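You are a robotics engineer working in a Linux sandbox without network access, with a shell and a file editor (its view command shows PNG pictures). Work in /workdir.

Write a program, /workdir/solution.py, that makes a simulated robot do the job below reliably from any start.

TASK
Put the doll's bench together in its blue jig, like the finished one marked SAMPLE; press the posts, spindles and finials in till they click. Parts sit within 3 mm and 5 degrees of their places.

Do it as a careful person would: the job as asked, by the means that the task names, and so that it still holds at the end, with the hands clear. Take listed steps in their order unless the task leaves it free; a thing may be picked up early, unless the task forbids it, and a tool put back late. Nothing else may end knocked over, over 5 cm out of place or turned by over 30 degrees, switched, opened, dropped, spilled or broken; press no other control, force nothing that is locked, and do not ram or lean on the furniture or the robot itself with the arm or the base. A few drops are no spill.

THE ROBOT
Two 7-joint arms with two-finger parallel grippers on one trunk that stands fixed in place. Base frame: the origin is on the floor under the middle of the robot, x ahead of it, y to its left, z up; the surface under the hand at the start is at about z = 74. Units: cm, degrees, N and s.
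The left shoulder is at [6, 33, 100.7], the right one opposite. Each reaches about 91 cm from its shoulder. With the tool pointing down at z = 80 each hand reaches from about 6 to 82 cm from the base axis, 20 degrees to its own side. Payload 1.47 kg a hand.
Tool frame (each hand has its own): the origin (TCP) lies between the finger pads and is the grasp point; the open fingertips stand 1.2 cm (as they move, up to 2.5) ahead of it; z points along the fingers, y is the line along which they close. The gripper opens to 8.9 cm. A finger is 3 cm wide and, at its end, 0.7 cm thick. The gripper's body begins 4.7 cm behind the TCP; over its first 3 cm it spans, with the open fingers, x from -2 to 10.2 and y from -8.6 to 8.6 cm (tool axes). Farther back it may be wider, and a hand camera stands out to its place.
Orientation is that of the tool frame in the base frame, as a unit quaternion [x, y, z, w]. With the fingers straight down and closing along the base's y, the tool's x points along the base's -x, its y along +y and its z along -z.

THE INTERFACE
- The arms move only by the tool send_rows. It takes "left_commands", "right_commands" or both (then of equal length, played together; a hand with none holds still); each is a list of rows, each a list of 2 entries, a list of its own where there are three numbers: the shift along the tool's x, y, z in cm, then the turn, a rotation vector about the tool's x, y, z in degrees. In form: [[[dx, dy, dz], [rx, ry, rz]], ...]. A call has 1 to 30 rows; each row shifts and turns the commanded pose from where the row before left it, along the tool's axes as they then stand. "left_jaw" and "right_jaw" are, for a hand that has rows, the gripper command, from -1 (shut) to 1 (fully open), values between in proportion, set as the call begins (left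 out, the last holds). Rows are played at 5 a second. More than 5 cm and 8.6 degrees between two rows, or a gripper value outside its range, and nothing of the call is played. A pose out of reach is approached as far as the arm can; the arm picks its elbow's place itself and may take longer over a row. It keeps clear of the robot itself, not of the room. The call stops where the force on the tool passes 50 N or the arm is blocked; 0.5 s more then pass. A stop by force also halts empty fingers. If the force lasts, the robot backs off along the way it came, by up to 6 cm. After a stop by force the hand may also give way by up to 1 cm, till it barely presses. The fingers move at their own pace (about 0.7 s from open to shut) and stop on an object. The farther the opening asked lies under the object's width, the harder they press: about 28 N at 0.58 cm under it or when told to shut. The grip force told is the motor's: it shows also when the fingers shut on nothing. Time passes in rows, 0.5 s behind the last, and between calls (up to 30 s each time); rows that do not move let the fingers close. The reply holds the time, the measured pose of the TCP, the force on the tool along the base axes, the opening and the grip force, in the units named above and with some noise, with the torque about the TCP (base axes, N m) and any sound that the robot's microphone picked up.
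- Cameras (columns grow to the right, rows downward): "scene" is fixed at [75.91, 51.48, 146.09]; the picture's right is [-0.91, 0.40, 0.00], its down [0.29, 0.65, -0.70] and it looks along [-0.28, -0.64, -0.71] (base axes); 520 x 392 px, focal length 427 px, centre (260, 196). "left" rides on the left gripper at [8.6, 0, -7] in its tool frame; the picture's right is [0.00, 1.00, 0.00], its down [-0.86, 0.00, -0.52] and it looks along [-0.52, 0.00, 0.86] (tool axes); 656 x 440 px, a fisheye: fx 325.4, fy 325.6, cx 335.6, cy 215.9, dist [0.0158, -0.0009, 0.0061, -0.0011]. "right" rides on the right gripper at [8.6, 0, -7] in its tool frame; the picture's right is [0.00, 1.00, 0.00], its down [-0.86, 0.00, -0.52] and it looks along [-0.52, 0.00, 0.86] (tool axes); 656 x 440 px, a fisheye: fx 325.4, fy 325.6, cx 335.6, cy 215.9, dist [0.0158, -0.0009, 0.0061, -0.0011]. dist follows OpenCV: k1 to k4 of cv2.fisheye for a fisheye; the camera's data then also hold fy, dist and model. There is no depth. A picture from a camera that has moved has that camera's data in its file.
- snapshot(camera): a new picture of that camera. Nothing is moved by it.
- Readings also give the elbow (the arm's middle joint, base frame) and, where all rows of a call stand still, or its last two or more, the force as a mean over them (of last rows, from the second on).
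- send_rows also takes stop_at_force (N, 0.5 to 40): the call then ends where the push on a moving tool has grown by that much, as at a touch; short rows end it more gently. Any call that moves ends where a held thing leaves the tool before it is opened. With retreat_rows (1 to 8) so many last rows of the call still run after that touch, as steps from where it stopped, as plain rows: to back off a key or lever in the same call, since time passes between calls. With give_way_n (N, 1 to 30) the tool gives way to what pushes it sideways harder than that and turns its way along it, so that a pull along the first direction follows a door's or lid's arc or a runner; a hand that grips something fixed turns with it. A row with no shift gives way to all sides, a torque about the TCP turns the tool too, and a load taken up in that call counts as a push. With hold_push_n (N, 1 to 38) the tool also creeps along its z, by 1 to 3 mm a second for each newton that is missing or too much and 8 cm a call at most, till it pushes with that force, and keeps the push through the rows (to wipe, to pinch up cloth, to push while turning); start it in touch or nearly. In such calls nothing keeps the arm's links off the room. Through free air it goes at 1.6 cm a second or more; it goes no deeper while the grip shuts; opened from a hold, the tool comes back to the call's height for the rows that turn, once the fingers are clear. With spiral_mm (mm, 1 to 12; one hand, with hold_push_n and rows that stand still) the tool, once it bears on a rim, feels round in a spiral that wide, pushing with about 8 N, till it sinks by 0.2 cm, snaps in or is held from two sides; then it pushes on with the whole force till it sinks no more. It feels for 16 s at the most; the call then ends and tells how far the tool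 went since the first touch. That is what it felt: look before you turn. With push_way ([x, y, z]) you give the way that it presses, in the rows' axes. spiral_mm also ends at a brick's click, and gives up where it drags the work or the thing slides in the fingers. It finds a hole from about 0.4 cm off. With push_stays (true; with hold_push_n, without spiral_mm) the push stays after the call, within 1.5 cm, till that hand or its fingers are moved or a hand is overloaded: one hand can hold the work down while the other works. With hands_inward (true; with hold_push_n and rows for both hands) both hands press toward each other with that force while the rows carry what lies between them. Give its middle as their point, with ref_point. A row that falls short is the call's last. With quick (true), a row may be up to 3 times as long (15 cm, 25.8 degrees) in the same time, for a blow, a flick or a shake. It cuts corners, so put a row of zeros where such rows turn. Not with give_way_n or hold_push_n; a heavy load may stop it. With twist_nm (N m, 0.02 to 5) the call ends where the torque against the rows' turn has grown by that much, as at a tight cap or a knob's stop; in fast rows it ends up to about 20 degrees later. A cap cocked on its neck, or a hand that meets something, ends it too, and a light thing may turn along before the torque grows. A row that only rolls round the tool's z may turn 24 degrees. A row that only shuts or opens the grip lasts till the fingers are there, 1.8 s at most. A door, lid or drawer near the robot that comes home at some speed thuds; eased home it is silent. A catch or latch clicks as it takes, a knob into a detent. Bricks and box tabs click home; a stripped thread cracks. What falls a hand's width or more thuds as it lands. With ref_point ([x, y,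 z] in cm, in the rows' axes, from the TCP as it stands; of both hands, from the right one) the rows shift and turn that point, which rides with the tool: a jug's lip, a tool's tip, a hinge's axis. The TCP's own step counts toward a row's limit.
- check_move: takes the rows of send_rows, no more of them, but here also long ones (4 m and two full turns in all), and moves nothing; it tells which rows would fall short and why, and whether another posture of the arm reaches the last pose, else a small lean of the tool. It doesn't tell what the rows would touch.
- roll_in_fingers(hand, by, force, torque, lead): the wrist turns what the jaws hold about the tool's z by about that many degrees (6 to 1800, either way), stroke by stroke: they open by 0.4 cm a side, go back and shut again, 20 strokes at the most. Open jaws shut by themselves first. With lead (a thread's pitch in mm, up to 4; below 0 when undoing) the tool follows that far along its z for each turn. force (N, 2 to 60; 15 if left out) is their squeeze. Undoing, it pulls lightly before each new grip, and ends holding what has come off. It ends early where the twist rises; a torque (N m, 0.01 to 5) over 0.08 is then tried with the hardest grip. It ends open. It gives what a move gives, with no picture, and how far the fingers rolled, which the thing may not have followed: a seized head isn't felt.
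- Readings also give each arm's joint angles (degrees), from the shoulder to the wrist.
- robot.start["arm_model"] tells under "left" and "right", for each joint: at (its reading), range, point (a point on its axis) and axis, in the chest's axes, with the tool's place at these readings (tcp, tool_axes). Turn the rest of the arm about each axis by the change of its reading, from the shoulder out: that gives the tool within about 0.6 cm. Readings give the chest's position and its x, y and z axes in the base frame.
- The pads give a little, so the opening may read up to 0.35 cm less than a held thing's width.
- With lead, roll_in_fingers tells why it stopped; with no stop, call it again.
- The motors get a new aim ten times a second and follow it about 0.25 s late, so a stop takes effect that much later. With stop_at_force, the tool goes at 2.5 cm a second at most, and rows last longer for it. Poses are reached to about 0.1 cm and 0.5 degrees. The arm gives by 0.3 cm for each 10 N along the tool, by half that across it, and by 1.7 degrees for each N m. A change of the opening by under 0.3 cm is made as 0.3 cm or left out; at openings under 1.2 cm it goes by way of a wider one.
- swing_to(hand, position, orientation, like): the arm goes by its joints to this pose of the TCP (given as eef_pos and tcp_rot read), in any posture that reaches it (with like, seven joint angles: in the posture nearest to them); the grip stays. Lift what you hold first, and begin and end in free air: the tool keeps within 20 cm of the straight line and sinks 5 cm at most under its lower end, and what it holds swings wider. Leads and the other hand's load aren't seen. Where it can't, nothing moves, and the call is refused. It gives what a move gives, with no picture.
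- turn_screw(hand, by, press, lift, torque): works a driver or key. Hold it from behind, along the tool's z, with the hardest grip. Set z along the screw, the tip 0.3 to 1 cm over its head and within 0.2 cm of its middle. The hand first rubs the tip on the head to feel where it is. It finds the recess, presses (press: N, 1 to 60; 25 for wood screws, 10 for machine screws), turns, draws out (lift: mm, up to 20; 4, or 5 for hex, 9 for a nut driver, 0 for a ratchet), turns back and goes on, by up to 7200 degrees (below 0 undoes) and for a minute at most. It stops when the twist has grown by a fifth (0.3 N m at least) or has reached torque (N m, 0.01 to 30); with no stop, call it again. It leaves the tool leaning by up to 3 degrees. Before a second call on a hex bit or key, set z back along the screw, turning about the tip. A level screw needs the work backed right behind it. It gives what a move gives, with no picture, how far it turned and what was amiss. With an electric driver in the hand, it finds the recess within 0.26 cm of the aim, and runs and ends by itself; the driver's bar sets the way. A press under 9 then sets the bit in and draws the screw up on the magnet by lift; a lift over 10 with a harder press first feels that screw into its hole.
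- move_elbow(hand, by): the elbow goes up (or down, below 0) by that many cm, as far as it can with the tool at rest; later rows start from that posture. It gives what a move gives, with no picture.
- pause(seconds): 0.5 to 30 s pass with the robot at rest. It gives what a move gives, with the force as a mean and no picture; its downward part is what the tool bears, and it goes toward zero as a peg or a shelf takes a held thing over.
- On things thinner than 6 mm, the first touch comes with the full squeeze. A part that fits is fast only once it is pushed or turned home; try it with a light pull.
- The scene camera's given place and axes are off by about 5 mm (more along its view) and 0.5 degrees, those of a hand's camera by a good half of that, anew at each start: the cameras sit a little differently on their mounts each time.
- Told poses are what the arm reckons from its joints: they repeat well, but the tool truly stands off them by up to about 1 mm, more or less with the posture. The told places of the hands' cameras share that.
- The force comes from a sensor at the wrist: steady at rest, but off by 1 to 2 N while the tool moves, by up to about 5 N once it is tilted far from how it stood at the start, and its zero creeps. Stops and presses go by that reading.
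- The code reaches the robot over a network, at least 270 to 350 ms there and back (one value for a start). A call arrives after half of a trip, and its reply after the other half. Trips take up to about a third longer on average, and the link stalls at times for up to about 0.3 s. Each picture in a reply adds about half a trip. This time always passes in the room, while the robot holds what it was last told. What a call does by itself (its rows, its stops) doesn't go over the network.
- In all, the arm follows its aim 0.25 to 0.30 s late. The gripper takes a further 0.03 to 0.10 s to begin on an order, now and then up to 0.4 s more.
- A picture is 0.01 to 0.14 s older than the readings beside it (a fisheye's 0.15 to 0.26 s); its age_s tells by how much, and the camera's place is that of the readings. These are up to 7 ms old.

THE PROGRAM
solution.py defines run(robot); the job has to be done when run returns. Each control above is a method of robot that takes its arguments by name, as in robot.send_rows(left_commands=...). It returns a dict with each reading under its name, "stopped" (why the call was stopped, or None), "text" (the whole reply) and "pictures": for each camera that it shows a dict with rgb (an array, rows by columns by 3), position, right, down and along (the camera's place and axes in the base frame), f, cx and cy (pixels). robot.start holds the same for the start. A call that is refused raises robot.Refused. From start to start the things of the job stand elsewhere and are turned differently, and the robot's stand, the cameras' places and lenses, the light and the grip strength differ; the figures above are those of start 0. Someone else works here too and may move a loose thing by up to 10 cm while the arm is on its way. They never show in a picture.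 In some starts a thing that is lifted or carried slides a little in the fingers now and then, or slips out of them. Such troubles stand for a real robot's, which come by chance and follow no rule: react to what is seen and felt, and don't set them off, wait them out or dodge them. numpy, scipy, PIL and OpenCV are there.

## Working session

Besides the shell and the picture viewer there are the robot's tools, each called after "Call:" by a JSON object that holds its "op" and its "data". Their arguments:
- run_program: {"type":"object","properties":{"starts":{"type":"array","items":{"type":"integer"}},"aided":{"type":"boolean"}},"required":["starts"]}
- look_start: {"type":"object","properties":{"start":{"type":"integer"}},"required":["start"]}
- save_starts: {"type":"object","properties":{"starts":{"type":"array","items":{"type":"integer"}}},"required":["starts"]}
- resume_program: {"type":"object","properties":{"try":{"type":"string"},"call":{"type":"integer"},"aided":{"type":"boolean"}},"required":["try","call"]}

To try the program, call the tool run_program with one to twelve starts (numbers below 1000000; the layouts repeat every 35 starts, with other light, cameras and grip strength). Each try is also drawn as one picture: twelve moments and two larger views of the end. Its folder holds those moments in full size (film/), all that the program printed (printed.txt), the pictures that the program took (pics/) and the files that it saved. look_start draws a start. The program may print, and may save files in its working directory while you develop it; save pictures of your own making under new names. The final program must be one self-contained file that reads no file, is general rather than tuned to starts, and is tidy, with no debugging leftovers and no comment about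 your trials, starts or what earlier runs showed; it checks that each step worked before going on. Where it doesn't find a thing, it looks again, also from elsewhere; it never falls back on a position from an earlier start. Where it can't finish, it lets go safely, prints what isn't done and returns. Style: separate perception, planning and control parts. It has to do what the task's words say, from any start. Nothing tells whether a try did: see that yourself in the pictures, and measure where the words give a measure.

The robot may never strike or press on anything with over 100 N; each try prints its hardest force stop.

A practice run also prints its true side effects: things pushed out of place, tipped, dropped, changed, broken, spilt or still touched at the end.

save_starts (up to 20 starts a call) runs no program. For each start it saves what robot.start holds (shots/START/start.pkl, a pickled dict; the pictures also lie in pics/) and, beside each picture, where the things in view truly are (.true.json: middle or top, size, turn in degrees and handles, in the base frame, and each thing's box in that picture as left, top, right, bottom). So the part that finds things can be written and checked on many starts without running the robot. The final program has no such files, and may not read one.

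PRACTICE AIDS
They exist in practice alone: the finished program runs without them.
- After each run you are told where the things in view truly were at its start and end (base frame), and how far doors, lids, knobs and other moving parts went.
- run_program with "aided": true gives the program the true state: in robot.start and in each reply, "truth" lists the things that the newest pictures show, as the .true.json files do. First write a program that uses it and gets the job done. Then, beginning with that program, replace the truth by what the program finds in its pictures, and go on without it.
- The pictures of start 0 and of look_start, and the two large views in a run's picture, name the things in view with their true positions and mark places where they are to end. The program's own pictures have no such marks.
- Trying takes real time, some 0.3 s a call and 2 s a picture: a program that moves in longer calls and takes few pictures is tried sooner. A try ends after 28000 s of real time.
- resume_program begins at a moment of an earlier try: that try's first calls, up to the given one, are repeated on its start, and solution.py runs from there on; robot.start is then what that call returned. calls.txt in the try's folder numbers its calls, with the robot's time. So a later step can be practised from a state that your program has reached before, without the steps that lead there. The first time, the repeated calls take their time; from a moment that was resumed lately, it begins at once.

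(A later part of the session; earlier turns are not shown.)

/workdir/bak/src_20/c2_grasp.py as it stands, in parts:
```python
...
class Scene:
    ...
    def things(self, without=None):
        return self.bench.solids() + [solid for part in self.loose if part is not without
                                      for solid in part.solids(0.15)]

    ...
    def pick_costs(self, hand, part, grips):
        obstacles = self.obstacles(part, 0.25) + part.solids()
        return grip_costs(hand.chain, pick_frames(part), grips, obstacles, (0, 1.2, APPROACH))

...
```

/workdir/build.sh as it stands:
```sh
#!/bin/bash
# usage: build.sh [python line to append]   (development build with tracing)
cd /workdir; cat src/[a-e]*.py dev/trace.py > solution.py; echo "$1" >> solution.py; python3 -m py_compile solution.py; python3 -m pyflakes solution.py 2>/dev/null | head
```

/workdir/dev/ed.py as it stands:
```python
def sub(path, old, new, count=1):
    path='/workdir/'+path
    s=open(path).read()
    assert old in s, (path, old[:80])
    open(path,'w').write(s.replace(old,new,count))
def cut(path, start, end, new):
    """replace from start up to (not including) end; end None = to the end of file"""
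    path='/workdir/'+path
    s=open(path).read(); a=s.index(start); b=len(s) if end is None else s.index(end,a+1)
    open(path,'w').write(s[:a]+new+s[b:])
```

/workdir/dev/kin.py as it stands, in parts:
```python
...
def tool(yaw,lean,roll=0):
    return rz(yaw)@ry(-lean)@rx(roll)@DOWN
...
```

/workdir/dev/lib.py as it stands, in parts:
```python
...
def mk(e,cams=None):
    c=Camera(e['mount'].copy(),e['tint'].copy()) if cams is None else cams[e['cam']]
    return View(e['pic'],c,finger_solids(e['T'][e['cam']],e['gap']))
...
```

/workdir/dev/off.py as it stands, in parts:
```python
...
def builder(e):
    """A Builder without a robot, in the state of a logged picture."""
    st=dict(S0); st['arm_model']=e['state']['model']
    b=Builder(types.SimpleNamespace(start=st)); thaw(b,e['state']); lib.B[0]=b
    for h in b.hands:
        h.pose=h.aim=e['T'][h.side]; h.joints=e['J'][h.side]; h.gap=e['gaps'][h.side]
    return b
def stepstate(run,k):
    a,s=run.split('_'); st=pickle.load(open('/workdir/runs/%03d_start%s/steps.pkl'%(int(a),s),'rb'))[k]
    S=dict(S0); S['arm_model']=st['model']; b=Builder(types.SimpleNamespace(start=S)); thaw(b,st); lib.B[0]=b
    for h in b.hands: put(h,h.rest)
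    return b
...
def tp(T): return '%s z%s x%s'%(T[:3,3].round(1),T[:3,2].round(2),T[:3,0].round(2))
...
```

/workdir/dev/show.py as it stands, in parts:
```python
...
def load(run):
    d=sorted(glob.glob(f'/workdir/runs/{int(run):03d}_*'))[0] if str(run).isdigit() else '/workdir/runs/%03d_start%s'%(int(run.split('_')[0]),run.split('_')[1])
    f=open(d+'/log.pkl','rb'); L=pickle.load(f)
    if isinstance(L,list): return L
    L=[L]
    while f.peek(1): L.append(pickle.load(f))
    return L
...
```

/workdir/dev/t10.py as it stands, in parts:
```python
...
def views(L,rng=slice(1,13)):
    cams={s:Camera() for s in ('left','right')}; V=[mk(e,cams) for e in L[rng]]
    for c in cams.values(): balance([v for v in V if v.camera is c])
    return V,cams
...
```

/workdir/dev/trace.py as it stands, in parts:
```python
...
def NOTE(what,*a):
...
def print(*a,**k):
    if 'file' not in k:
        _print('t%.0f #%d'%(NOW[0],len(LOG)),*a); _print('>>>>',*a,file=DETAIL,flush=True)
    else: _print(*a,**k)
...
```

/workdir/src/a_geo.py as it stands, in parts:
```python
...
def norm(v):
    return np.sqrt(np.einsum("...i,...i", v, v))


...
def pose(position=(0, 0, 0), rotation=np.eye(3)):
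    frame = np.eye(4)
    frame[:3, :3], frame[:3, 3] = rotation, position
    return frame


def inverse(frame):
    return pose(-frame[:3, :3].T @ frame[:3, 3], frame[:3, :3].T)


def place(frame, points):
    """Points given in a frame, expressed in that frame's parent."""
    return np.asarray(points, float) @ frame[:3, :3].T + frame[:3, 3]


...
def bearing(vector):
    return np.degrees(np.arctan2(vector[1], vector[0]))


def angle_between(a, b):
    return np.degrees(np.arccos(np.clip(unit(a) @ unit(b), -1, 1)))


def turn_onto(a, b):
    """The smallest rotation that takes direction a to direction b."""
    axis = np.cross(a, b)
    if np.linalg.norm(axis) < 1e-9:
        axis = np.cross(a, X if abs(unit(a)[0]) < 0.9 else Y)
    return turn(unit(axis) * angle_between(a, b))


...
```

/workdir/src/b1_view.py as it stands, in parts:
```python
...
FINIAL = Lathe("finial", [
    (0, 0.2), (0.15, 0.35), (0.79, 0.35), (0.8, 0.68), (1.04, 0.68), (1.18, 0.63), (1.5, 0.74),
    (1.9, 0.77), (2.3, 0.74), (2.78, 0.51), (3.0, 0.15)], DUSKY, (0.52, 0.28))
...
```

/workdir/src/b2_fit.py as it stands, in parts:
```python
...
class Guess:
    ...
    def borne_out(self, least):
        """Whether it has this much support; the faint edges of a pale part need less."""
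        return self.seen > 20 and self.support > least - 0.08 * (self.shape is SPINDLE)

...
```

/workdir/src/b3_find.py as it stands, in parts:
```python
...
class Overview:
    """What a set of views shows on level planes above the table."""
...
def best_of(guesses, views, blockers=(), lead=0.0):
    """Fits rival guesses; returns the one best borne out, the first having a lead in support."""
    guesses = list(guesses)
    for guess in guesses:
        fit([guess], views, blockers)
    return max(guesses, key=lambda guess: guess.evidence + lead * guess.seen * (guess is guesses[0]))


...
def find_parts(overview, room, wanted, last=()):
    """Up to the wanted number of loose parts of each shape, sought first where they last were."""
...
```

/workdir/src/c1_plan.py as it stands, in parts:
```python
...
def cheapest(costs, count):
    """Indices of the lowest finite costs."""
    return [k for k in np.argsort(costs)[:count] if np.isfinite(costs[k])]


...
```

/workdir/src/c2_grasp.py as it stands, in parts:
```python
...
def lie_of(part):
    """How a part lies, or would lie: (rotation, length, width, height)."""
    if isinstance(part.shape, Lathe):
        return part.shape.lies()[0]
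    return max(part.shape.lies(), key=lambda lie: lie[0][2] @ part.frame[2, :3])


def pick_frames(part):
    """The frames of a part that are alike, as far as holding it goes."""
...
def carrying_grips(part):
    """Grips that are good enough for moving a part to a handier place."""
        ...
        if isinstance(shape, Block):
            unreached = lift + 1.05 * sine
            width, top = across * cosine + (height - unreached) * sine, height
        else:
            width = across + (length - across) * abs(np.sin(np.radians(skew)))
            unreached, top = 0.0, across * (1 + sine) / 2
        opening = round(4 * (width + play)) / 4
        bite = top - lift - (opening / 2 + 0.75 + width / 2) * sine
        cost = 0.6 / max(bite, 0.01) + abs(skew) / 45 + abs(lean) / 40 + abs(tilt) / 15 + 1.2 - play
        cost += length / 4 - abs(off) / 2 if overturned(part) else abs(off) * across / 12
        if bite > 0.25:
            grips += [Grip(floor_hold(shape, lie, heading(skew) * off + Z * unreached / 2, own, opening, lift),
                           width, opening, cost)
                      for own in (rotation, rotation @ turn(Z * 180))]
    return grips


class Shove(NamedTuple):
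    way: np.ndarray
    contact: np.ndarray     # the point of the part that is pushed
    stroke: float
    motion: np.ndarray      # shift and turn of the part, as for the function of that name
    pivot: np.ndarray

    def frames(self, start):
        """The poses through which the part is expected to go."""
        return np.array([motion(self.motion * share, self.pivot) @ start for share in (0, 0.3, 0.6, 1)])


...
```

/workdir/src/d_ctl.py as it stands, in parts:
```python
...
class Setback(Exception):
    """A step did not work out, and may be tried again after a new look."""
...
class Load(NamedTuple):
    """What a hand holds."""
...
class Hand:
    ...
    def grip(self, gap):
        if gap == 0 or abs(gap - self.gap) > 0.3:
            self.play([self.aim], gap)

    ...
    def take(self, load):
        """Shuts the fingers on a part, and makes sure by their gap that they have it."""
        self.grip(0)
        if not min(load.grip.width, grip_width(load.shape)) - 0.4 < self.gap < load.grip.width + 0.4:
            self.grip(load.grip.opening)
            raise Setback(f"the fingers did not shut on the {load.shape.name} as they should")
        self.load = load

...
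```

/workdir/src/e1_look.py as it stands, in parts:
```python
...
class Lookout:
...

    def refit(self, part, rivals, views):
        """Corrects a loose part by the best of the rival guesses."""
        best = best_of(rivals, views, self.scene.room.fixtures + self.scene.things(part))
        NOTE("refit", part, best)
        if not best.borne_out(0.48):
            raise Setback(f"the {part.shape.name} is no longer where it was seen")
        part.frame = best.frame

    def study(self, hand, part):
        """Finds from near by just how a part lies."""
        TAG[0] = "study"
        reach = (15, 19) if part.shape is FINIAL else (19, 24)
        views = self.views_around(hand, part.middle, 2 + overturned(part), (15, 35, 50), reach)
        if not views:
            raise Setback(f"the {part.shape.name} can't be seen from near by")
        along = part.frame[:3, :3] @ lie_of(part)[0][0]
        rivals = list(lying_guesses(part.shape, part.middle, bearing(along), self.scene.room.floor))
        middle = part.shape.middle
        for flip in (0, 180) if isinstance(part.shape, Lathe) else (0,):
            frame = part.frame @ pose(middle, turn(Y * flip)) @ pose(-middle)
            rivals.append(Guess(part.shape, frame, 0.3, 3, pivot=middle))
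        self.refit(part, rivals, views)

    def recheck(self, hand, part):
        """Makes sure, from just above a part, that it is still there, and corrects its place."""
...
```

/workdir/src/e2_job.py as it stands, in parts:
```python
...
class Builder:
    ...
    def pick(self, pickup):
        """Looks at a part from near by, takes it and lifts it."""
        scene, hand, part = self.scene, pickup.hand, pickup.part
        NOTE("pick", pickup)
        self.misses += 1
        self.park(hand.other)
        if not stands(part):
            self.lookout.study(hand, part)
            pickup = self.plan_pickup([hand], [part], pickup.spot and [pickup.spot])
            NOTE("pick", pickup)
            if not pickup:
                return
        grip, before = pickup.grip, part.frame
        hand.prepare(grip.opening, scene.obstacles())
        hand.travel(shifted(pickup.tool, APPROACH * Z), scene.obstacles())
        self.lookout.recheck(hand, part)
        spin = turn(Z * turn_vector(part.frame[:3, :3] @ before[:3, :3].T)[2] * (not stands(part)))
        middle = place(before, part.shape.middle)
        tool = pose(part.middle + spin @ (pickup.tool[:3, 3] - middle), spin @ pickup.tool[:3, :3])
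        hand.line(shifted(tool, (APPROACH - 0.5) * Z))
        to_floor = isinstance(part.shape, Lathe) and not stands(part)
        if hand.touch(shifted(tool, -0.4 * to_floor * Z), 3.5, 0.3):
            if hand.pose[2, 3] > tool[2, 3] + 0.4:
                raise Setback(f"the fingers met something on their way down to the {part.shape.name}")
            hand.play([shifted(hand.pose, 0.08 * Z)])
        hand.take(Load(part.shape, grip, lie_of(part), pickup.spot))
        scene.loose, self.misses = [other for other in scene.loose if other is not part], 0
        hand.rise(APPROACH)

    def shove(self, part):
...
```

```bash
cd /workdir/dev && python3 - <<'EOF'
from ed import *
p='src/e1_look.py'
cut(p,'    def refit(self, part, rivals, views):','    def study(','''    def refit(self, part, rivals, views, widely=False):
        """Corrects a loose part by the best of the rival guesses, or if need be by a search of the views."""
        others = self.scene.room.fixtures + self.scene.things(part)
        best = best_of(rivals, views, others)
        if widely and not best.borne_out(0.6):
            found = find_parts(Overview(views, others), self.scene.room, Counter([part.shape]))
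            best = max([best, *found], key=lambda guess: guess.support)
        NOTE("refit", part, best)
        if not best.borne_out(0.48):
            raise Setback(f"the {part.shape.name} is no longer where it was seen")
        part.frame = best.frame

''')
sub(p,"""        self.refit(part, rivals, views)

    def recheck""","""        self.refit(part, rivals, views, widely=True)

    def recheck""")
p='src/c2_grasp.py'
sub(p,"""class Shove(NamedTuple):""","""def squared(grip, shape, tool):
    \"\"\"The grip after the fingers have turned a lying part that they took askew along their pads.\"\"\"
    frame, along = tool @ inverse(grip.hold), np.cross(tool[:3, 1], Z)
    swing = turn_onto(frame[:3, 2] * [1, 1, 0], np.copysign(1, along @ frame[:3, 2]) * along)
    frame = pose(place(frame, shape.middle), swing @ frame[:3, :3]) @ pose(-shape.middle)
    return grip._replace(hold=inverse(frame) @ tool)


class Shove(NamedTuple):""")
sub(p,"cost = 0.6 / max(bite, 0.01) + abs(skew) / 45 + abs(lean) / 40 + abs(tilt) / 15 + 1.2 - play",
      "cost = 0.6 / max(bite, 0.01) + abs(lean) / 40 + abs(tilt) / 15 + 1.2 - play\n        cost += (skew / 45) ** 2 * (1 + abs(lean) / 20)")
p='src/e2_job.py'
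sub(p,"""        hand.take(Load(part.shape, grip, lie_of(part), pickup.spot))
""","""        hand.take(Load(part.shape, grip, lie_of(part), pickup.spot))
        if to_floor and hand.gap < grip.width - 0.3 and not pickup.spot:
            hand.load = hand.load._replace(grip=squared(grip, part.shape, tool))
""")
EOF
cat > t37.py <<'EOF'
from off import *
for run,ks in (('29_143',(172,173)),('29_149',(154,155)),('29_153',(158,159)),('29_159',(140,141)),('29_159',(170,171)),('28_144',(130,131))):
    L=load(run); b=builder(L[ks[0]]); cams={h.side:h.camera for h in b.hands}; V=[mk(L[k],cams) for k in ks]
    s=b.scene; part=min([p for p in s.loose if p.shape is FINIAL],key=lambda p:norm(p.middle-V[0].eye)); t=time.time()
    b.lookout.views_around=lambda *a:V
    try: b.lookout.study(b.hands[0],part); print(run,part.middle,bearing(part.frame[:3,2]),time.time()-t)
    except Setback as e: print(run,e,time.time()-t)
b=stepstate('29_143',40); s=b.scene
for part in s.loose:
    G=carrying_grips(part)
    for h in b.hands:
        c=pick_costs(s,h,part,G)[:,0]+[g.cost for g in G]
        for k in cheapest(c,4):
            T=pick_frames(part)[0]@G[k].hold; print(part.middle,h.side,round(c[k],1),tp(T),'y',T[:3,1].round(2),'skew',round(90-angle_between(T[:3,1],part.frame[:3,2])),G[k].opening)
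            if k==cheapest(c,1)[0]: q=squared(G[k],FINIAL,T); print('   sq',(T@inverse(q.hold)).round(2)[:3,2:].T,part.frame[:3,2:].T.round(2))
EOF
OMP_NUM_THREADS=1 python3 t37.py
```

```text
  refit study moved [-0.2  -0.78  0.01] turn 45.1 sup 0.97 n164
29_143 [45.8  -0.78 74.74] -89.8710640896072 1.0061054229736328
  refit study moved [-0.51 -0.49 -0.05] turn 30.8 sup 0.94 n148
29_149 [45.49 11.51 74.68] -120.78016765076902 0.6271026134490967
  refit study moved [-2.73 -9.3  -0.09] turn 29.1 sup 0.53 n172
29_153 [43.27 -9.3  74.64] 29.123390352143282 13.893220901489258
  refit study moved [ 6.48 -5.75  0.02] turn 42.0 sup 0.96 n98
29_159 [ 60.35 -15.71  75.73] 142.5223787067855 0.5791923999786377
  refit study moved [ 0.4  -0.38 -0.03] turn 64.2 sup 0.98 n164
29_159 [42.4  -0.38 74.74] -25.807042593326866 0.6266143321990967
  refit study moved [-4.79  7.01 -0.  ] turn 10.2 sup 1.00 n134
28_144 [37.21 13.01 74.73] -79.81968601295023 0.6061758995056152
[ 82.91 -18.64  75.74] right 4.9 [ 82.7 -19.2  77.9] z[ 0.29  0.65 -0.71] x[0.29 0.65 0.71] y [ 0.91 -0.4   0.  ] skew -30 3.5
   sq [[  0.4    0.91  -0.  ]
 [ 82.3  -20.01  75.75]] [[ -0.11   0.99  -0.  ]
 [ 83.07 -20.13  75.75]]
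[ 82.91 -18.64  75.74] right 5.3 [ 82.9 -18.6  77.9] z[ 0.31  0.39 -0.87] x[0.54 0.67 0.5 ] y [ 0.78 -0.63  0.  ] skew -45 3.75
[ 82.91 -18.64  75.74] right 5.4 [ 82.7 -19.2  77.9] z[ 0.29  0.65 -0.71] x[0.29 0.65 0.71] y [ 0.91 -0.4   0.  ] skew -30 3.0
[ 82.91 -18.64  75.74] right 5.5 [ 82.7 -18.7  78.2] z[ 0.27  0.43 -0.86] x[0.31 0.81 0.5 ] y [ 0.91 -0.4   0.09] skew -30 3.0
[ 56.85 -28.52  75.59] left 4.7 [ 56.  -28.   78.1] z[ 0.49 -0.51 -0.7 ] x[ 0.3  -0.66  0.69] y [-0.82 -0.55 -0.17] skew 0 2.25
   sq [[ -0.56   0.83   0.01]
 [ 57.68 -29.77  75.58]] [[ -0.56   0.83   0.01]
 [ 57.69 -29.76  75.58]]
[ 56.85 -28.52  75.59] left 5.5 [ 55.8 -28.2  78.1] z[ 0.61 -0.37 -0.7 ] x[ 0.46 -0.56  0.69] y [-0.65 -0.74 -0.18] skew -15 2.5
[ 56.85 -28.52  75.59] left 5.6 [ 56.  -28.   78.1] z[ 0.49 -0.51 -0.7 ] x[-0.3   0.66 -0.69] y [0.82 0.55 0.17] skew 0 2.25
[ 56.85 -28.52  75.59] left 5.8 [ 55.8 -28.2  78.1] z[ 0.61 -0.37 -0.7 ] x[-0.46  0.56 -0.69] y [0.65 0.74 0.18] skew 15 2.5
[ 56.85 -28.52  75.59] right 4.0 [ 55.8 -28.2  77.6] z[-0.02 -0.08 -1.  ] x[ 0.98 -0.19 -0.01] y [-0.19 -0.98  0.08] skew -45 3.25
   sq [[ -0.98   0.19   0.01]
 [ 58.32 -28.81  75.58]] [[ -0.56   0.83   0.01]
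 [ 57.69 -29.76  75.58]]
[ 56.85 -28.52  75.59] right 4.8 [ 55.7 -28.4  77.6] z[ 0.   -0.08 -1.  ] x[ 1.    0.07 -0.  ] y [ 0.07 -0.99  0.08] skew -60 3.5
[ 56.85 -28.52  75.59] right 5.0 [ 56.4 -28.2  77.9] z[-0.27 -0.03 -0.96] x[ 0.94 -0.2  -0.26] y [-0.19 -0.98  0.08] skew -45 3.25
[ 56.85 -28.52  75.59] right 5.0 [ 56.  -28.   78.1] z[ 0.49 -0.51 -0.7 ] x[-0.3   0.66 -0.69] y [0.82 0.55 0.17] skew 0 2.25
```

```bash
cd /workdir/dev && python3 - <<'EOF'
from ed import *
p='src/e1_look.py'
sub(p,"""            found = find_parts(Overview(views, others), self.scene.room, Counter([part.shape]))
            best = max([best, *found], key=lambda guess: guess.support)
""","""            found = find_parts(Overview(views, others), self.scene.room, Counter([part.shape]))
            best = found[0] if found and found[0].borne_out(0.7) else best
""")
EOF
cat t13.py | head -60
```

```text
from lib import *
import time,sys,types
st=start(0)
H=[Hand(types.SimpleNamespace(start=st),s) for s in ('left','right')]
H[0].other,H[1].other=H[1],H[0]
def scene_of(i):
    T=truth(i); sc=Scene(); j=[t for t in T if 'jig' in t['name']][0]; yaw=j['yaw']+180*(heading(j['yaw']+90)[0]<0)
    sc.bench=pose(j['centre'],turn(Z*yaw)); l=np.mean([t['centre'] for t in T if 'bench leg' in t['name']],0)
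    rk=lambda x,y,n:Solid(pose([x,y,75.8]),np.array([1.2,n/2,0.8]))
    sc.room=Room(Solid(pose([l[0]+9.3,l[1]-25.4,73.5]),np.array([16.2,41.6,1.5])),[rk(l[0],l[1],16),rk(l[0]+13,l[1]+.4,8.5),rk(l[0]+13,l[1]-52,20),rk(l[0],l[1]-52,8.4)])
    for t in T:
        n=t['name']; c=np.array(t['centre'])
        if t['size'][2]>8: sc.loose.append(Guess({'leg':LEG,'post':POST,'spindle':SPINDLE}[n.split()[-1]],pose(c-4.45*Z)))
        elif 'finial' in n: sc.loose.append(next(lying_guesses(FINIAL,c,t['yaw']+(180 if c[2]>75 else 90),sc.room.floor)))
        elif 'jig' not in n: sc.loose.append(list(lying_guesses(SEAT if 'seat' in n else RAIL,c,t['yaw'],sc.room.floor))[2*(t['tilt']>60)])
    return sc
def lean(T): return round(angle_between(T[:3,2],-Z))
def mv(sc,p):
    sc.loose=[x for x in sc.loose if x is not p.part]; p.hand.load=Load(p.part.shape,p.grip,lie_of(p.part),None); p.hand.gap=p.grip.width
    if p.hand.load.overturned:
        t=time.time(); pl=hand_over_plans(sc,p.hand); print('handover',p.hand.side,p.grip.hold[:3,3].round(1),len(pl),'t%.0f'%(time.time()-t))
        for c,f,g in pl[:3]: print('   %.1f'%c,show_pose(f),f[:3,0].round(2),(f@p.grip.hold)[:3,2].round(2),(f@g.hold)[:3,2].round(2),g.hold[:3,3].round(1))
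        p.hand.load=p.hand.load._replace(lie=p.part.shape.lies()[0],grip=working_grips(p.part.shape)[0])
    P,c,F=put_down_poses(sc,p.hand); k=c.argmin(); sc.loose.append(Guess(p.part.shape,F[k]))
    return ' [mv %s%s %.0f l%d >%s %.0f]'%(p.part.shape.name[:2],p.hand.side[0].upper(),p.cost,lean(p.tool),F[k][:2,3].round(),c[k])
if __name__=='__main__':
 for i in eval(sys.argv[1]):
    sc=scene_of(i); out=''; t0=time.time()
    for shape,spots in STAGES.items():
        for n in range(3):
            p=early_pickup(sc,H,shape)
            if not p: break
            out+=' E'+mv(sc,p)
        for n in range(len(spots)+2):
            todo=sc.open_spots(shape)
            if not todo: break
            parts=[p for p in sc.loose if p.shape is shape]
            if not parts: out+=' NONE'; break
            p=direct_pickup(sc,H,parts,todo)
            if p:
                if p.cost>7: out+=' %s%s%.0f'%(p.part.shape.name[:2],p.hand.side[0].upper(),p.cost)
                sc.loose=[x for x in sc.loose if x is not p.part]; sc.placed.append(p.spot)
                if p.spot.clicks:
                    pl=pressing_plans(sc,H,p.spot)
                    if not pl: out+=' NOPRESS'
                    elif lean(pl[0][2])>10: out+=' p%d'%lean(pl[0][2])
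                continue
            p=moving_pickup(sc,H,parts)
            if not p: out+=' [STUCK %s]'%shape.name; break
            out+=mv(sc,p)
        for s in sc.open_spots(shape): sc.placed.append(s); out+=' !!'
        sc.loose=[x for x in sc.loose if x.shape is not shape]
    print(i,out,'t%.0f'%(time.time()-t0),flush=True)
```

```bash
cd /workdir/dev && (OMP_NUM_THREADS=1 timeout 575 python3 t13.py "range(0,35,2)" > /tmp/a.txt 2>&1 &  OMP_NUM_THREADS=1 timeout 575 python3 t13.py "range(1,35,2)" > /tmp/b.txt 2>&1; wait); cat /tmp/a.txt /tmp/b.txt | sort -n | cut -c1-220
```

```text
0  [mv fiR 2 l0 >[41. -1.] 2] t27
handover right [-1.   2.7 -0.7] 6 t1
1  [mv crR 3 l30 >[42.  6.] 2] t24
2  t15
   2.8 [ 60.   0. 104.] yaw 90.00 tilt 41.41 [ 0.    0.87 -0.5 ] [ 0.68  0.52 -0.51] [-0.37 -0.9  -0.22] [ 5.8 -0.   2. ]
   3.0 [ 50.   0. 104.] yaw 120.00 tilt 30.00 [-0.43  0.75 -0.5 ] [ 0.24  0.95 -0.2 ] [ 0.48 -0.82 -0.31] [5.8 0.  2. ]
   3.0 [ 60.   0. 104.] yaw 90.00 tilt 41.41 [ 0.    0.87 -0.5 ] [ 0.68  0.52 -0.51] [-0.37 -0.9  -0.22] [5.8 0.  2. ]
3  [mv fiR 3 l30 >[45. -1.] 2] [mv fiR 3 l0 >[47.  1.] 2] t27
4  E [mv fiR 3 l30 >[39.  7.] 2] t20
5  t16
6  [mv crR 3 l10 >[42.  0.] 2] [mv fiR 2 l0 >[40.  0.] 2] t33
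7  t12
8  E [mv fiL 2 l15 >[38. -2.] 2] [mv crL 4 l33 >[42. 18.] 3] t28
9  [mv crL 3 l20 >[46.  0.] 3] [mv fiR 4 l30 >[47.  1.] 2] t26
10  p20 p20 p30 t14
11  [mv fiR 4 l0 >[42. -2.] 2] t22
12  E [mv crR 7 l41 >[38.  0.] 3] [mv fiR 4 l0 >[46. -2.] 2] t20
13  [mv crL 3 l15 >[46.  0.] 3] [mv fiR 3 l30 >[48.  6.] 2] t25
14  t13
15  E [mv fiR 3 l45 >[ 60. -18.] 2] t19
16  [mv crR 12 l47 >[38.  0.] 2] t19
17  p20 p20 p20 p20 p20 t11
18  t15
19  [mv fiL 2 l0 >[41.  1.] 2] t27
20  p20 t12
21  E [mv fiR 3 l30 >[42. 20.] 2] [mv fiR 1 l0 >[41. -1.] 2] t26
22  E [mv crL 4 l45 >[ 38. -24.] 3] p20 [mv fiR 2 l15 >[46.  2.] 2] [mv fiR 3 l45 >[48.  0.] 2] p20 t29
23  E [mv crL 5 l33 >[38. -6.] 3] E [mv fiR 2 l0 >[42.  4.] 2] t19
24  [mv crL 4 l15 >[42.  6.] 2] t19
25  t17
26  [mv crR 4 l33 >[38.  0.] 2] t24
27  [mv fiR 1 l0 >[42.  2.] 2] t25
28  [mv crR 4 l21 >[38.  0.] 2] t21
29  t16
30  t16
31  [mv crL 3 l15 >[42.  0.] 2] t22
32  t16
33  t15
34  t15
```

```bash
cd /workdir && cp -r src bak/src_30 && ./build.sh
```

```text
(no output)
```

Call:
{"op": "run_program", "data": {"starts": [160,163,164,165,166,170]}}

```text
start 160: the program ran to its end; ended at 1509 s after 665 calls; force stops 0; side effects: none; picture: runs/030_start160/film.png
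truly, at the start (base frame, cm): blue leg jig middle [67.5, 12.0, 76.7], turned -90.0 degrees; doll bench leg middle [60.0, 44.2, 79.4], turned -90.0 degrees; doll bench leg middle [60.0, 39.8, 79.4], turned -90.0 degrees; doll bench leg middle [60.0, 35.4, 79.4], turned -90.0 degrees; doll bench leg middle [60.0, 31.0, 79.4], turned -90.0 degrees; doll bench seat middle [52.9, 5.9, 75.8], turned 101.0 degrees; crest rail middle [83.9, -2.8, 76.3], turned -120.0 degrees; pale back spindle middle [73.0, -5.5, 79.6], turned -90.0 degrees; pale back spindle middle [73.0, -9.9, 79.6], turned -90.0 degrees; pale back spindle middle [73.0, -14.3, 79.6], turned -90.0 degrees; pale back spindle middle [73.0, -18.7, 79.6], turned -90.0 degrees; pale back spindle middle [73.0, -23.1, 79.6], turned -90.0 degrees; thick back post middle [73.0, 41.0, 79.6], turned -90.0 degrees; thick back post middle [73.0, 35.0, 79.6], turned -90.0 degrees; acorn finial middle [53.2, -23.0, 75.7], turned -98.0 degrees; acorn finial middle [71.2, -29.5, 75.7], turned -79.0 degrees
truly, at the end (base frame, cm): blue leg jig middle [67.5, 12.0, 76.7], turned -90.0 degrees; doll bench leg middle [69.3, 20.0, 79.8], turned 135.0 degrees; doll bench leg middle [69.3, 4.0, 79.8], turned -165.0 degrees; doll bench seat middle [67.5, 12.0, 84.0], turned -90.0 degrees; crest rail middle [69.5, 11.9, 93.1], turned -90.0 degrees; pale back spindle middle [69.5, 18.6, 88.2], turned -46.0 degrees; pale back spindle middle [69.5, 15.3, 88.2], turned -30.0 degrees; pale back spindle middle [69.4, 8.7, 88.2], turned 45.0 degrees; pale back spindle middle [69.5, 12.0, 88.2], turned -105.0 degrees; pale back spindle middle [69.4, 5.4, 88.2], turned 45.0 degrees; thick back post middle [69.4, 2.0, 88.2], turned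 -135.0 degrees; thick back post middle [69.5, 22.0, 88.2], turned -75.0 degrees; acorn finial middle [69.5, 1.9, 95.1], turned -117.0 degrees; acorn finial middle [69.5, 21.9, 95.1], turned 138.0 degrees
t260 #39 Setback: the leg slipped out of the fingers
t1509 #179 The bench is put together.
t1509 #179 real 2605 cpu 76 MB 229

start 163: the program ran to its end; ended at 1400 s after 587 calls; force stops 0; side effects: none; picture: runs/030_start163/film.png
truly, at the start (base frame, cm): blue leg jig middle [67.5, 7.0, 76.7], turned -90.0 degrees; doll bench leg middle [60.0, 39.2, 79.4], turned -90.0 degrees; doll bench leg middle [60.0, 34.8, 79.4], turned -90.0 degrees; doll bench leg middle [60.0, 30.4, 79.4], turned -90.0 degrees; doll bench leg middle [60.0, 26.0, 79.4], turned -90.0 degrees; doll bench seat middle [52.6, 3.3, 75.8], turned 64.0 degrees; crest rail middle [84.7, 7.2, 76.3], turned -91.0 degrees; pale back spindle middle [73.0, -10.5, 79.6], turned -90.0 degrees; pale back spindle middle [73.0, -14.9, 79.6], turned -90.0 degrees; pale back spindle middle [73.0, -19.3, 79.6], turned -90.0 degrees; pale back spindle middle [73.0, -23.7, 79.6], turned -90.0 degrees; pale back spindle middle [73.0, -28.1, 79.6], turned -90.0 degrees; thick back post middle [73.0, 36.0, 79.6], turned -90.0 degrees; thick back post middle [73.0, 30.0, 79.6], turned -90.0 degrees; acorn finial middle [64.5, -7.9, 75.7], turned -68.0 degrees; acorn finial middle [67.4, -31.1, 75.7], turned 95.0 degrees
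truly, at the end (base frame, cm): blue leg jig middle [67.5, 7.0, 76.7], turned -90.0 degrees; doll bench leg middle [69.3, 15.0, 79.8], turned -60.0 degrees; doll bench leg middle [69.3, -1.0, 79.8], turned -180.0 degrees; doll bench leg middle [65.7, 15.0, 79.8], turned -60.0 degrees; doll bench seat middle [67.5, 7.0, 84.0], turned -90.0 degrees; crest rail middle [69.4, 7.0, 93.1], turned 90.0 degrees; pale back spindle middle [69.4, 10.3, 88.2], turned -105.0 degrees; pale back spindle middle [69.4, 3.7, 88.2], turned -105.0 degrees; pale back spindle middle [69.4, 0.4, 88.2], turned 46.0 degrees; pale back spindle middle [69.4, 13.6, 88.2], turned -105.0 degrees; pale back spindle middle [69.4, 7.0, 88.2], turned -105.0 degrees; thick back post middle [69.4, 17.0, 88.2], turned -107.0 degrees; thick back post middle [69.4, -3.0, 88.2], turned 1.0 degrees; acorn finial middle [69.4, 17.0, 95.1], turned 151.0 degrees; acorn finial middle [69.4, -3.0, 95.1], turned -152.0 degrees
t1400 #145 The bench is put together.
t1400 #145 real 2320 cpu 66 MB 229

start 164: the program ran to its end; ended at 1506 s after 639 calls; force stops 0; side effects: none; picture: runs/030_start164/film.png
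truly, at the start (base frame, cm): blue leg jig middle [65.5, 11.7, 76.7], turned -102.0 degrees; doll bench leg middle [55.0, 39.2, 79.4], turned -90.0 degrees; doll bench leg middle [55.0, 34.8, 79.4], turned -90.0 degrees; doll bench leg middle [55.0, 30.4, 79.4], turned -90.0 degrees; doll bench leg middle [55.0, 26.0, 79.4], turned -90.0 degrees; doll bench seat middle [43.2, -1.8, 75.5], turned -26.0 degrees; crest rail middle [78.6, 8.0, 76.3], turned 93.0 degrees; pale back spindle middle [68.0, -10.5, 79.6], turned -90.0 degrees; pale back spindle middle [68.0, -14.9, 79.6], turned -90.0 degrees; pale back spindle middle [68.0, -19.3, 79.6], turned -90.0 degrees; pale back spindle middle [68.0, -23.7, 79.6], turned -90.0 degrees; pale back spindle middle [68.0, -28.1, 79.6], turned -90.0 degrees; thick back post middle [68.0, 36.0, 79.6], turned -90.0 degrees; thick back post middle [68.0, 30.0, 79.6], turned -90.0 degrees; acorn finial middle [47.8, -14.0, 75.7], turned 123.0 degrees; acorn finial middle [51.5, -26.3, 75.7], turned 103.0 degrees
truly, at the end (base frame, cm): blue leg jig middle [65.5, 11.7, 76.7], turned -102.0 degrees; doll bench leg middle [69.0, 19.2, 79.8], turned -57.0 degrees; doll bench leg middle [65.6, 3.5, 79.8], turned -177.0 degrees; doll bench seat middle [65.5, 11.7, 84.0], turned -102.0 degrees; crest rail middle [67.4, 11.3, 93.1], turned 78.0 degrees; pale back spindle middle [68.1, 14.5, 88.2], turned -43.0 degrees; pale back spindle middle [68.8, 17.8, 88.2], turned -34.0 degrees; pale back spindle middle [67.4, 11.3, 88.2], turned -58.0 degrees; pale back spindle middle [66.7, 8.1, 88.2], turned -135.0 degrees; pale back spindle middle [66.0, 4.9, 88.2], turned -118.0 degrees; thick back post middle [65.3, 1.5, 88.2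], turned -148.0 degrees; thick back post middle [69.5, 21.1, 88.2], turned -58.0 degrees; acorn finial middle [69.6, 21.1, 95.1], turned 122.0 degrees; acorn finial middle [65.3, 1.5, 95.1], turned -137.0 degrees
t409 #55 Setback: the seat slipped out of the fingers
t1505 #169 The bench is put together.
t1505 #169 real 2500 cpu 100 MB 271

start 165: the program ran to its end; ended at 1436 s after 605 calls; force stops 0; side effects: none; picture: runs/030_start165/film.png
truly, at the start (base frame, cm): blue leg jig middle [62.5, 2.0, 76.7], turned -90.0 degrees; doll bench leg middle [55.0, 34.2, 79.4], turned -90.0 degrees; doll bench leg middle [55.0, 29.8, 79.4], turned -90.0 degrees; doll bench leg middle [55.0, 25.4, 79.4], turned -90.0 degrees; doll bench leg middle [55.0, 21.0, 79.4], turned -90.0 degrees; doll bench seat middle [43.0, 11.2, 75.5], turned 124.0 degrees; crest rail middle [72.3, 18.0, 76.3], turned -179.0 degrees; pale back spindle middle [68.0, -15.5, 79.6], turned -90.0 degrees; pale back spindle middle [68.0, -19.9, 79.6], turned -90.0 degrees; pale back spindle middle [68.0, -24.3, 79.6], turned -90.0 degrees; pale back spindle middle [68.0, -28.7, 79.6], turned -90.0 degrees; pale back spindle middle [68.0, -33.1, 79.6], turned -90.0 degrees; thick back post middle [68.0, 31.0, 79.6], turned -90.0 degrees; thick back post middle [68.0, 25.0, 79.6], turned -90.0 degrees; acorn finial middle [49.1, -10.8, 75.7], turned -162.0 degrees; acorn finial middle [48.2, -19.6, 75.7], turned 7.0 degrees
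truly, at the end (base frame, cm): blue leg jig middle [62.5, 2.0, 76.7], turned -90.0 degrees; doll bench leg middle [64.3, 10.0, 79.8], turned -30.0 degrees; doll bench leg middle [64.3, -6.0, 79.8], turned 163.0 degrees; doll bench seat middle [62.6, 1.9, 84.0], turned -90.0 degrees; crest rail middle [64.4, 1.9, 93.1], turned 90.0 degrees; pale back spindle middle [64.5, 1.9, 88.2], turned -105.0 degrees; pale back spindle middle [64.5, -1.4, 88.2], turned 104.0 degrees; pale back spindle middle [64.5, -4.7, 88.2], turned -61.0 degrees; pale back spindle middle [64.5, 8.5, 88.2], turned -136.0 degrees; pale back spindle middle [64.5, 5.2, 88.2], turned -122.0 degrees; thick back post middle [64.5, -8.1, 88.2], turned -165.0 degrees; thick back post middle [64.4, 11.9, 88.2], turned 95.0 degrees; acorn finial middle [64.4, -8.1, 95.1], turned -150.0 degrees; acorn finial middle [64.4, 11.9, 95.1], turned 166.0 degrees
t483 #64 Setback: the post slipped out of the fingers
t1436 #158 The bench is put together.
t1436 #158 real 2401 cpu 84 MB 266

start 166: the program ran to its end; ended at 1609 s after 679 calls; force stops 0; side effects: none; picture: runs/030_start166/film.png
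truly, at the start (base frame, cm): blue leg jig middle [62.5, 2.0, 76.7], turned -90.0 degrees; doll bench leg middle [55.0, 34.2, 79.4], turned -90.0 degrees; doll bench leg middle [55.0, 29.8, 79.4], turned -90.0 degrees; doll bench leg middle [55.0, 25.4, 79.4], turned -90.0 degrees; doll bench leg middle [55.0, 21.0, 79.4], turned -90.0 degrees; doll bench seat middle [44.2, -11.9, 75.6], turned -17.0 degrees; crest rail middle [77.5, -2.8, 76.3], turned 94.0 degrees; pale back spindle middle [68.0, -15.5, 79.6], turned -90.0 degrees; pale back spindle middle [68.0, -19.9, 79.6], turned -90.0 degrees; pale back spindle middle [68.0, -24.3, 79.6], turned -90.0 degrees; pale back spindle middle [68.0, -28.7, 79.6], turned -90.0 degrees; pale back spindle middle [68.0, -33.1, 79.6], turned -90.0 degrees; thick back post middle [68.0, 31.0, 79.6], turned -90.0 degrees; thick back post middle [68.0, 25.0, 79.6], turned -90.0 degrees; acorn finial middle [45.9, -1.7, 74.7], turned 108.0 degrees; acorn finial middle [57.6, -36.5, 75.7], turned 89.0 degrees
truly, at the end (base frame, cm): blue leg jig middle [62.5, 2.0, 76.7], turned -90.0 degrees; doll bench leg middle [64.3, -6.0, 79.8], turned 120.0 degrees; doll bench leg middle [64.3, 10.0, 79.8], turned -30.0 degrees; doll bench seat middle [62.5, 2.0, 84.0], turned -90.0 degrees; crest rail middle [64.4, 2.1, 93.1], turned -90.0 degrees; pale back spindle middle [64.4, 5.3, 88.2], turned -135.0 degrees; pale back spindle middle [64.4, 2.0, 88.2], turned -105.0 degrees; pale back spindle middle [64.4, -1.3, 88.2], turned 105.0 degrees; pale back spindle middle [64.5, 8.6, 88.2], turned -135.0 degrees; pale back spindle middle [64.4, -4.6, 88.2], turned 120.0 degrees; thick back post middle [64.5, 12.0, 88.2], turned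 -90.0 degrees; thick back post middle [64.4, -8.0, 88.2], turned -166.0 degrees; acorn finial middle [64.5, 12.1, 95.1], turned 29.0 degrees; acorn finial middle [64.4, -7.9, 95.1], turned 164.0 degrees
t1207 #130 Setback: the crest rail is no longer where it was seen
t1609 #176 The bench is put together.
t1609 #176 real 2721 cpu 148 MB 270

start 170: the program ran to its end; ended at 1647 s after 713 calls; force stops 0; side effects: none; picture: runs/030_start170/film.png
truly, at the start (base frame, cm): blue leg jig middle [62.5, 2.0, 76.7], turned -90.0 degrees; doll bench leg middle [55.0, 34.2, 79.4], turned -90.0 degrees; doll bench leg middle [55.0, 29.8, 79.4], turned -90.0 degrees; doll bench leg middle [55.0, 25.4, 79.4], turned -90.0 degrees; doll bench leg middle [55.0, 21.0, 79.4], turned -90.0 degrees; doll bench seat middle [44.6, -6.5, 75.6], turned 161.0 degrees; crest rail middle [77.3, -1.7, 76.3], turned -115.0 degrees; pale back spindle middle [68.0, -15.5, 79.6], turned -90.0 degrees; pale back spindle middle [68.0, -19.9, 79.6], turned -90.0 degrees; pale back spindle middle [68.0, -24.3, 79.6], turned -90.0 degrees; pale back spindle middle [68.0, -28.7, 79.6], turned -90.0 degrees; pale back spindle middle [68.0, -33.1, 79.6], turned -90.0 degrees; thick back post middle [68.0, 31.0, 79.6], turned -90.0 degrees; thick back post middle [68.0, 25.0, 79.6], turned -90.0 degrees; acorn finial middle [49.7, 6.5, 75.7], turned -148.0 degrees; acorn finial middle [74.4, -33.7, 75.7], turned -109.0 degrees
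truly, at the end (base frame, cm): blue leg jig middle [62.5, 2.0, 76.7], turned -90.0 degrees; doll bench leg middle [64.3, 9.9, 79.8], turned -30.0 degrees; doll bench leg middle [64.3, -6.1, 79.8], turned 165.0 degrees; doll bench seat middle [62.5, 2.0, 84.0], turned -90.0 degrees; crest rail middle [64.4, 1.9, 93.1], turned -90.0 degrees; pale back spindle middle [64.4, 1.9, 88.2], turned -108.0 degrees; pale back spindle middle [64.4, -1.4, 88.2], turned 105.0 degrees; pale back spindle middle [64.4, -4.7, 88.2], turned -18.0 degrees; pale back spindle middle [64.4, 8.5, 88.2], turned -135.0 degrees; pale back spindle middle [64.4, 5.2, 88.2], turned -120.0 degrees; thick back post middle [64.4, -8.1, 88.2], turned 30.0 degrees; thick back post middle [64.5, 11.9, 88.2], turned -120.0 degrees; acorn finial middle [64.4, -8.1, 95.1], turned 116.0 degrees; acorn finial middle [64.5, 11.9, 95.1], turned 135.0 degrees
t646 #78 Setback: the spindle slipped out of the fingers
t1055 #131 Setback: the left hand fell short of its aim
t1475 #175 Setback: the finial is no longer where it was seen
t1644 #198 The bench is put together.
t1644 #198 real 2698 cpu 104 MB 267
```

```bash
cd /workdir; ls src; grep -B16 -A6 'fell short' runs/030_start170/detail.txt | cut -c1-220; echo; grep -B12 -A3 'finial is no longer' runs/030_start170/detail.txt | cut -c1-200;  grep -A40 'finial is no longer' runs/030_start170/detail.txt | grep -v '^      ' | cut -c1-150 | head -5
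```

```text
a_geo.py
b1_view.py
b2_fit.py
b3_find.py
c1_plan.py
c2_grasp.py
c3_scene.py
d_ctl.py
e1_look.py
e2_job.py
  measure views 2 base 0.79 n1046 [62.43  2.13 76.73] yaw -90.2 tilt 0.1 part 0.78 n170 rel [-0.01 -0.04  1.36] yaw -179.9 tilt 0.5 rival 0 ['0.78', '0.82']
  miss [[0.04, -0.01, -0.01]]
      r t1034.0 n14 p[64.38  1.47 92.74] e[ 0.04 -0.01  0.88] a[0.1 0.3 0.1] F[ 0.  -1.2  1.9] g0.84 [3] row 12 (right hand): F; row's line, as far along as the tool got 
  lower 3 N depth 0.89 [ 0.  -1.2  1.9] False
      r t1035.2 n1 p[64.38  1.47 92.73] e[ 0.04 -0.01 -0.02] a[0.1 0.3 0.1] F[ 0.2 -1.1  1. ] g2.17 [-0.5050368074389772]  
      r t1036.8 n4 p[64.39  1.45 96.24] e[ 0.05 -0.03 -0.01] a[ 0.1  0.3 -0.1] F[ 0.5 -1.4  0.6] g2.17   
      picture 129 judge right
      picture 130 judge left
  judge views 2 base 0.78 n1194 [62.42  2.12 76.74] yaw -90.2 tilt 0.1 part 0.79 n174 rel [0.01 0.   0.1 ] yaw -0.0 tilt 0.3 rival 0 ['0.79', '0.50']
STEP 36 t1036.8
PRESS t1037 left cost 1.0 lean 0 False
      r t1043.7 n22 p[ 56.08 -55.09 100.52] e[ 0.07 -0.1  -0.19] a[ 0.3 -0.1  0.1] F[ 0.3 -1.1  0.5] g2.17   
      l t1045.3 n1 p[56.39 15.58 88.27] e[-0.08 -0.05 -0.02] a[-0.1  0.  -0.2] F[ 1.5 -0.4 -0.6] g0.00 [-1.0]  
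      l t1051.2 n30 p[77.71 23.74 84.45] e[  4.94  10.16 -10.45] a[-11.3 -25.6  -8.6] F[ 0.6 -0.4 -0.7] g0.00   
      l t1053.6 n8 p[67.35 14.31 86.44] e[  3.    12.21 -10.87] a[-12.8 -26.3  -8.6] F[-0.2  6.1 23.5] g0.00   
      l t1055.1 n3 p[67.37 14.28 86.43] e[  3.02  12.18 -10.88] a[-12.9 -26.2  -8.4] F[ 0.7  5.3 23.6] g0.00   
>>>> Setback: the left hand fell short of its aim
      l t1057.3 n7 p[67.06 13.92 88.04] e[-0.31 -0.36 -1.89] a[1.8 0.5 0.1] F[-0.1  0.9 -1.2] g0.00 [12]  
      l t1065.0 n30 p[ 83.51  49.59 121.72] e[-0.22 -1.42 -0.83] a[ 2.1  0.5 -0. ] F[ 1.  -0.5 -0.7] g0.00   
      l t1070.5 n23 p[ 55.71  54.27 100.33] e[-0.32 -0.74 -0.38] a[2.  0.3 0.1] F[ 0.2 -0.5 -0.3] g0.00   
      l t1071.9 n3 p[ 55.71  54.27 100.33] e[-0.32 -0.74 -0.38] a[2.  0.3 0.2] F[ 0.3 -0.6 -0.5] g0.00   
      l t1073.3 n3 p[ 55.99  55.03 100.71] e[-0.04  0.02  0.  ] a[-0.2  0.1  0.1] F[ 0.7 -0.6 -1. ] g0.00   
      l t1075.0 n1 p[ 55.99  55.02 100.72] e[-0.04  0.01  0.01] a[-0.2  0.1  0.1] F[ 0.6 -0.4 -0.7] g8.89 [1.0]  

      l t1458.0 n12 p[ 56.18  55.06 100.84] e[0.15 0.05 0.13] a[ 0.3  0.2 -0.3] F[ 0.7 -1.1 -1.2] g0.00   
      r t1459.7 n1 p[65.04 -3.94 99.15] e[0.03 0.   0.04] a[0.1 0.  0.2] F[-0.1 -1.1  0.2] g8.85 [1.0]  
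      r t1463.5 n14 p[38.96 -1.8  80.99] e[ 0.01 -0.04  0.02] a[-0.1 -0.   0.4] F[ 0.  -1.2  0.7] g8.85   
      picture 172 study right
      r t1469.1 n21 p[41.43  0.28 81.89] e[ 0.03 -0.07  0.03] a[0.4 0.1 0.1] F[-0.3 -1.  -0.2] g8.85   
      picture 173 study right
  refit study moved [-0.3   0.34 -0.01] turn 0.4 sup 0.96 n164
PICK t1469 ('finial', 'right', array([41.7,  0.3, 74.7]), 'cost 0.9 lean 0', 14)
      r t1471.3 n1 p[41.43  0.29 81.9 ] e[ 0.03 -0.06  0.04] a[ 0.4 -0.1  0.1] F[-0.4 -1.1 -0.2] g2.74 [-0.38426966292134834]  
      r t1474.7 n13 p[41.74  1.29 80.04] e[ 0.05 -0.05  0.  ] a[-0.  -0.2  0.2] F[ 0.2 -0.8  0.3] g2.74   
      picture 174 recheck right
  refit recheck moved [-0.02  0.01 -0.  ] turn 0.1 sup 0.00 n74
>>>> Setback: the finial is no longer where it was seen
      r t1477.5 n7 p[41.66  1.32 83.61] e[-0.08  0.03  0.07] a[ 0.1 -0.1  0. ] F[ 0.1 -1.2  0.3] g2.74 [12]  
      r t1481.8 n17 p[ 55.92 -55.09 100.49] e[-0.09 -0.1  -0.22] a[0.4 0.2 0. ] F[ 0.  -1.3  0.8] g2.74   
      l t1483.4 n1 p[ 56.18  55.02 100.84] e[ 0.   -0.04  0.  ] a[0. 0. 0.] F[ 0.5 -1.  -1. ] g8.89 [1.0]  
>>>> Setback: the finial is no longer where it was seen
SURVEY jig [62.43  2.15 76.72] yaw -90.0 tilt 0.0 mat [64.25  2.5 ] [84.1 33.4] racks [([90.0, -1.0], [26.4, 10.4]), ([90.0, -1.0], [23.4, 6.2]), ([85
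    fini [44.   6.8 74.8] 1.00
STEP 49 t1529.3
PICK t1529 ('finial', 'right', array([44. ,  6.8, 74.8]), 'cost 0.9 lean 0', 14)
```

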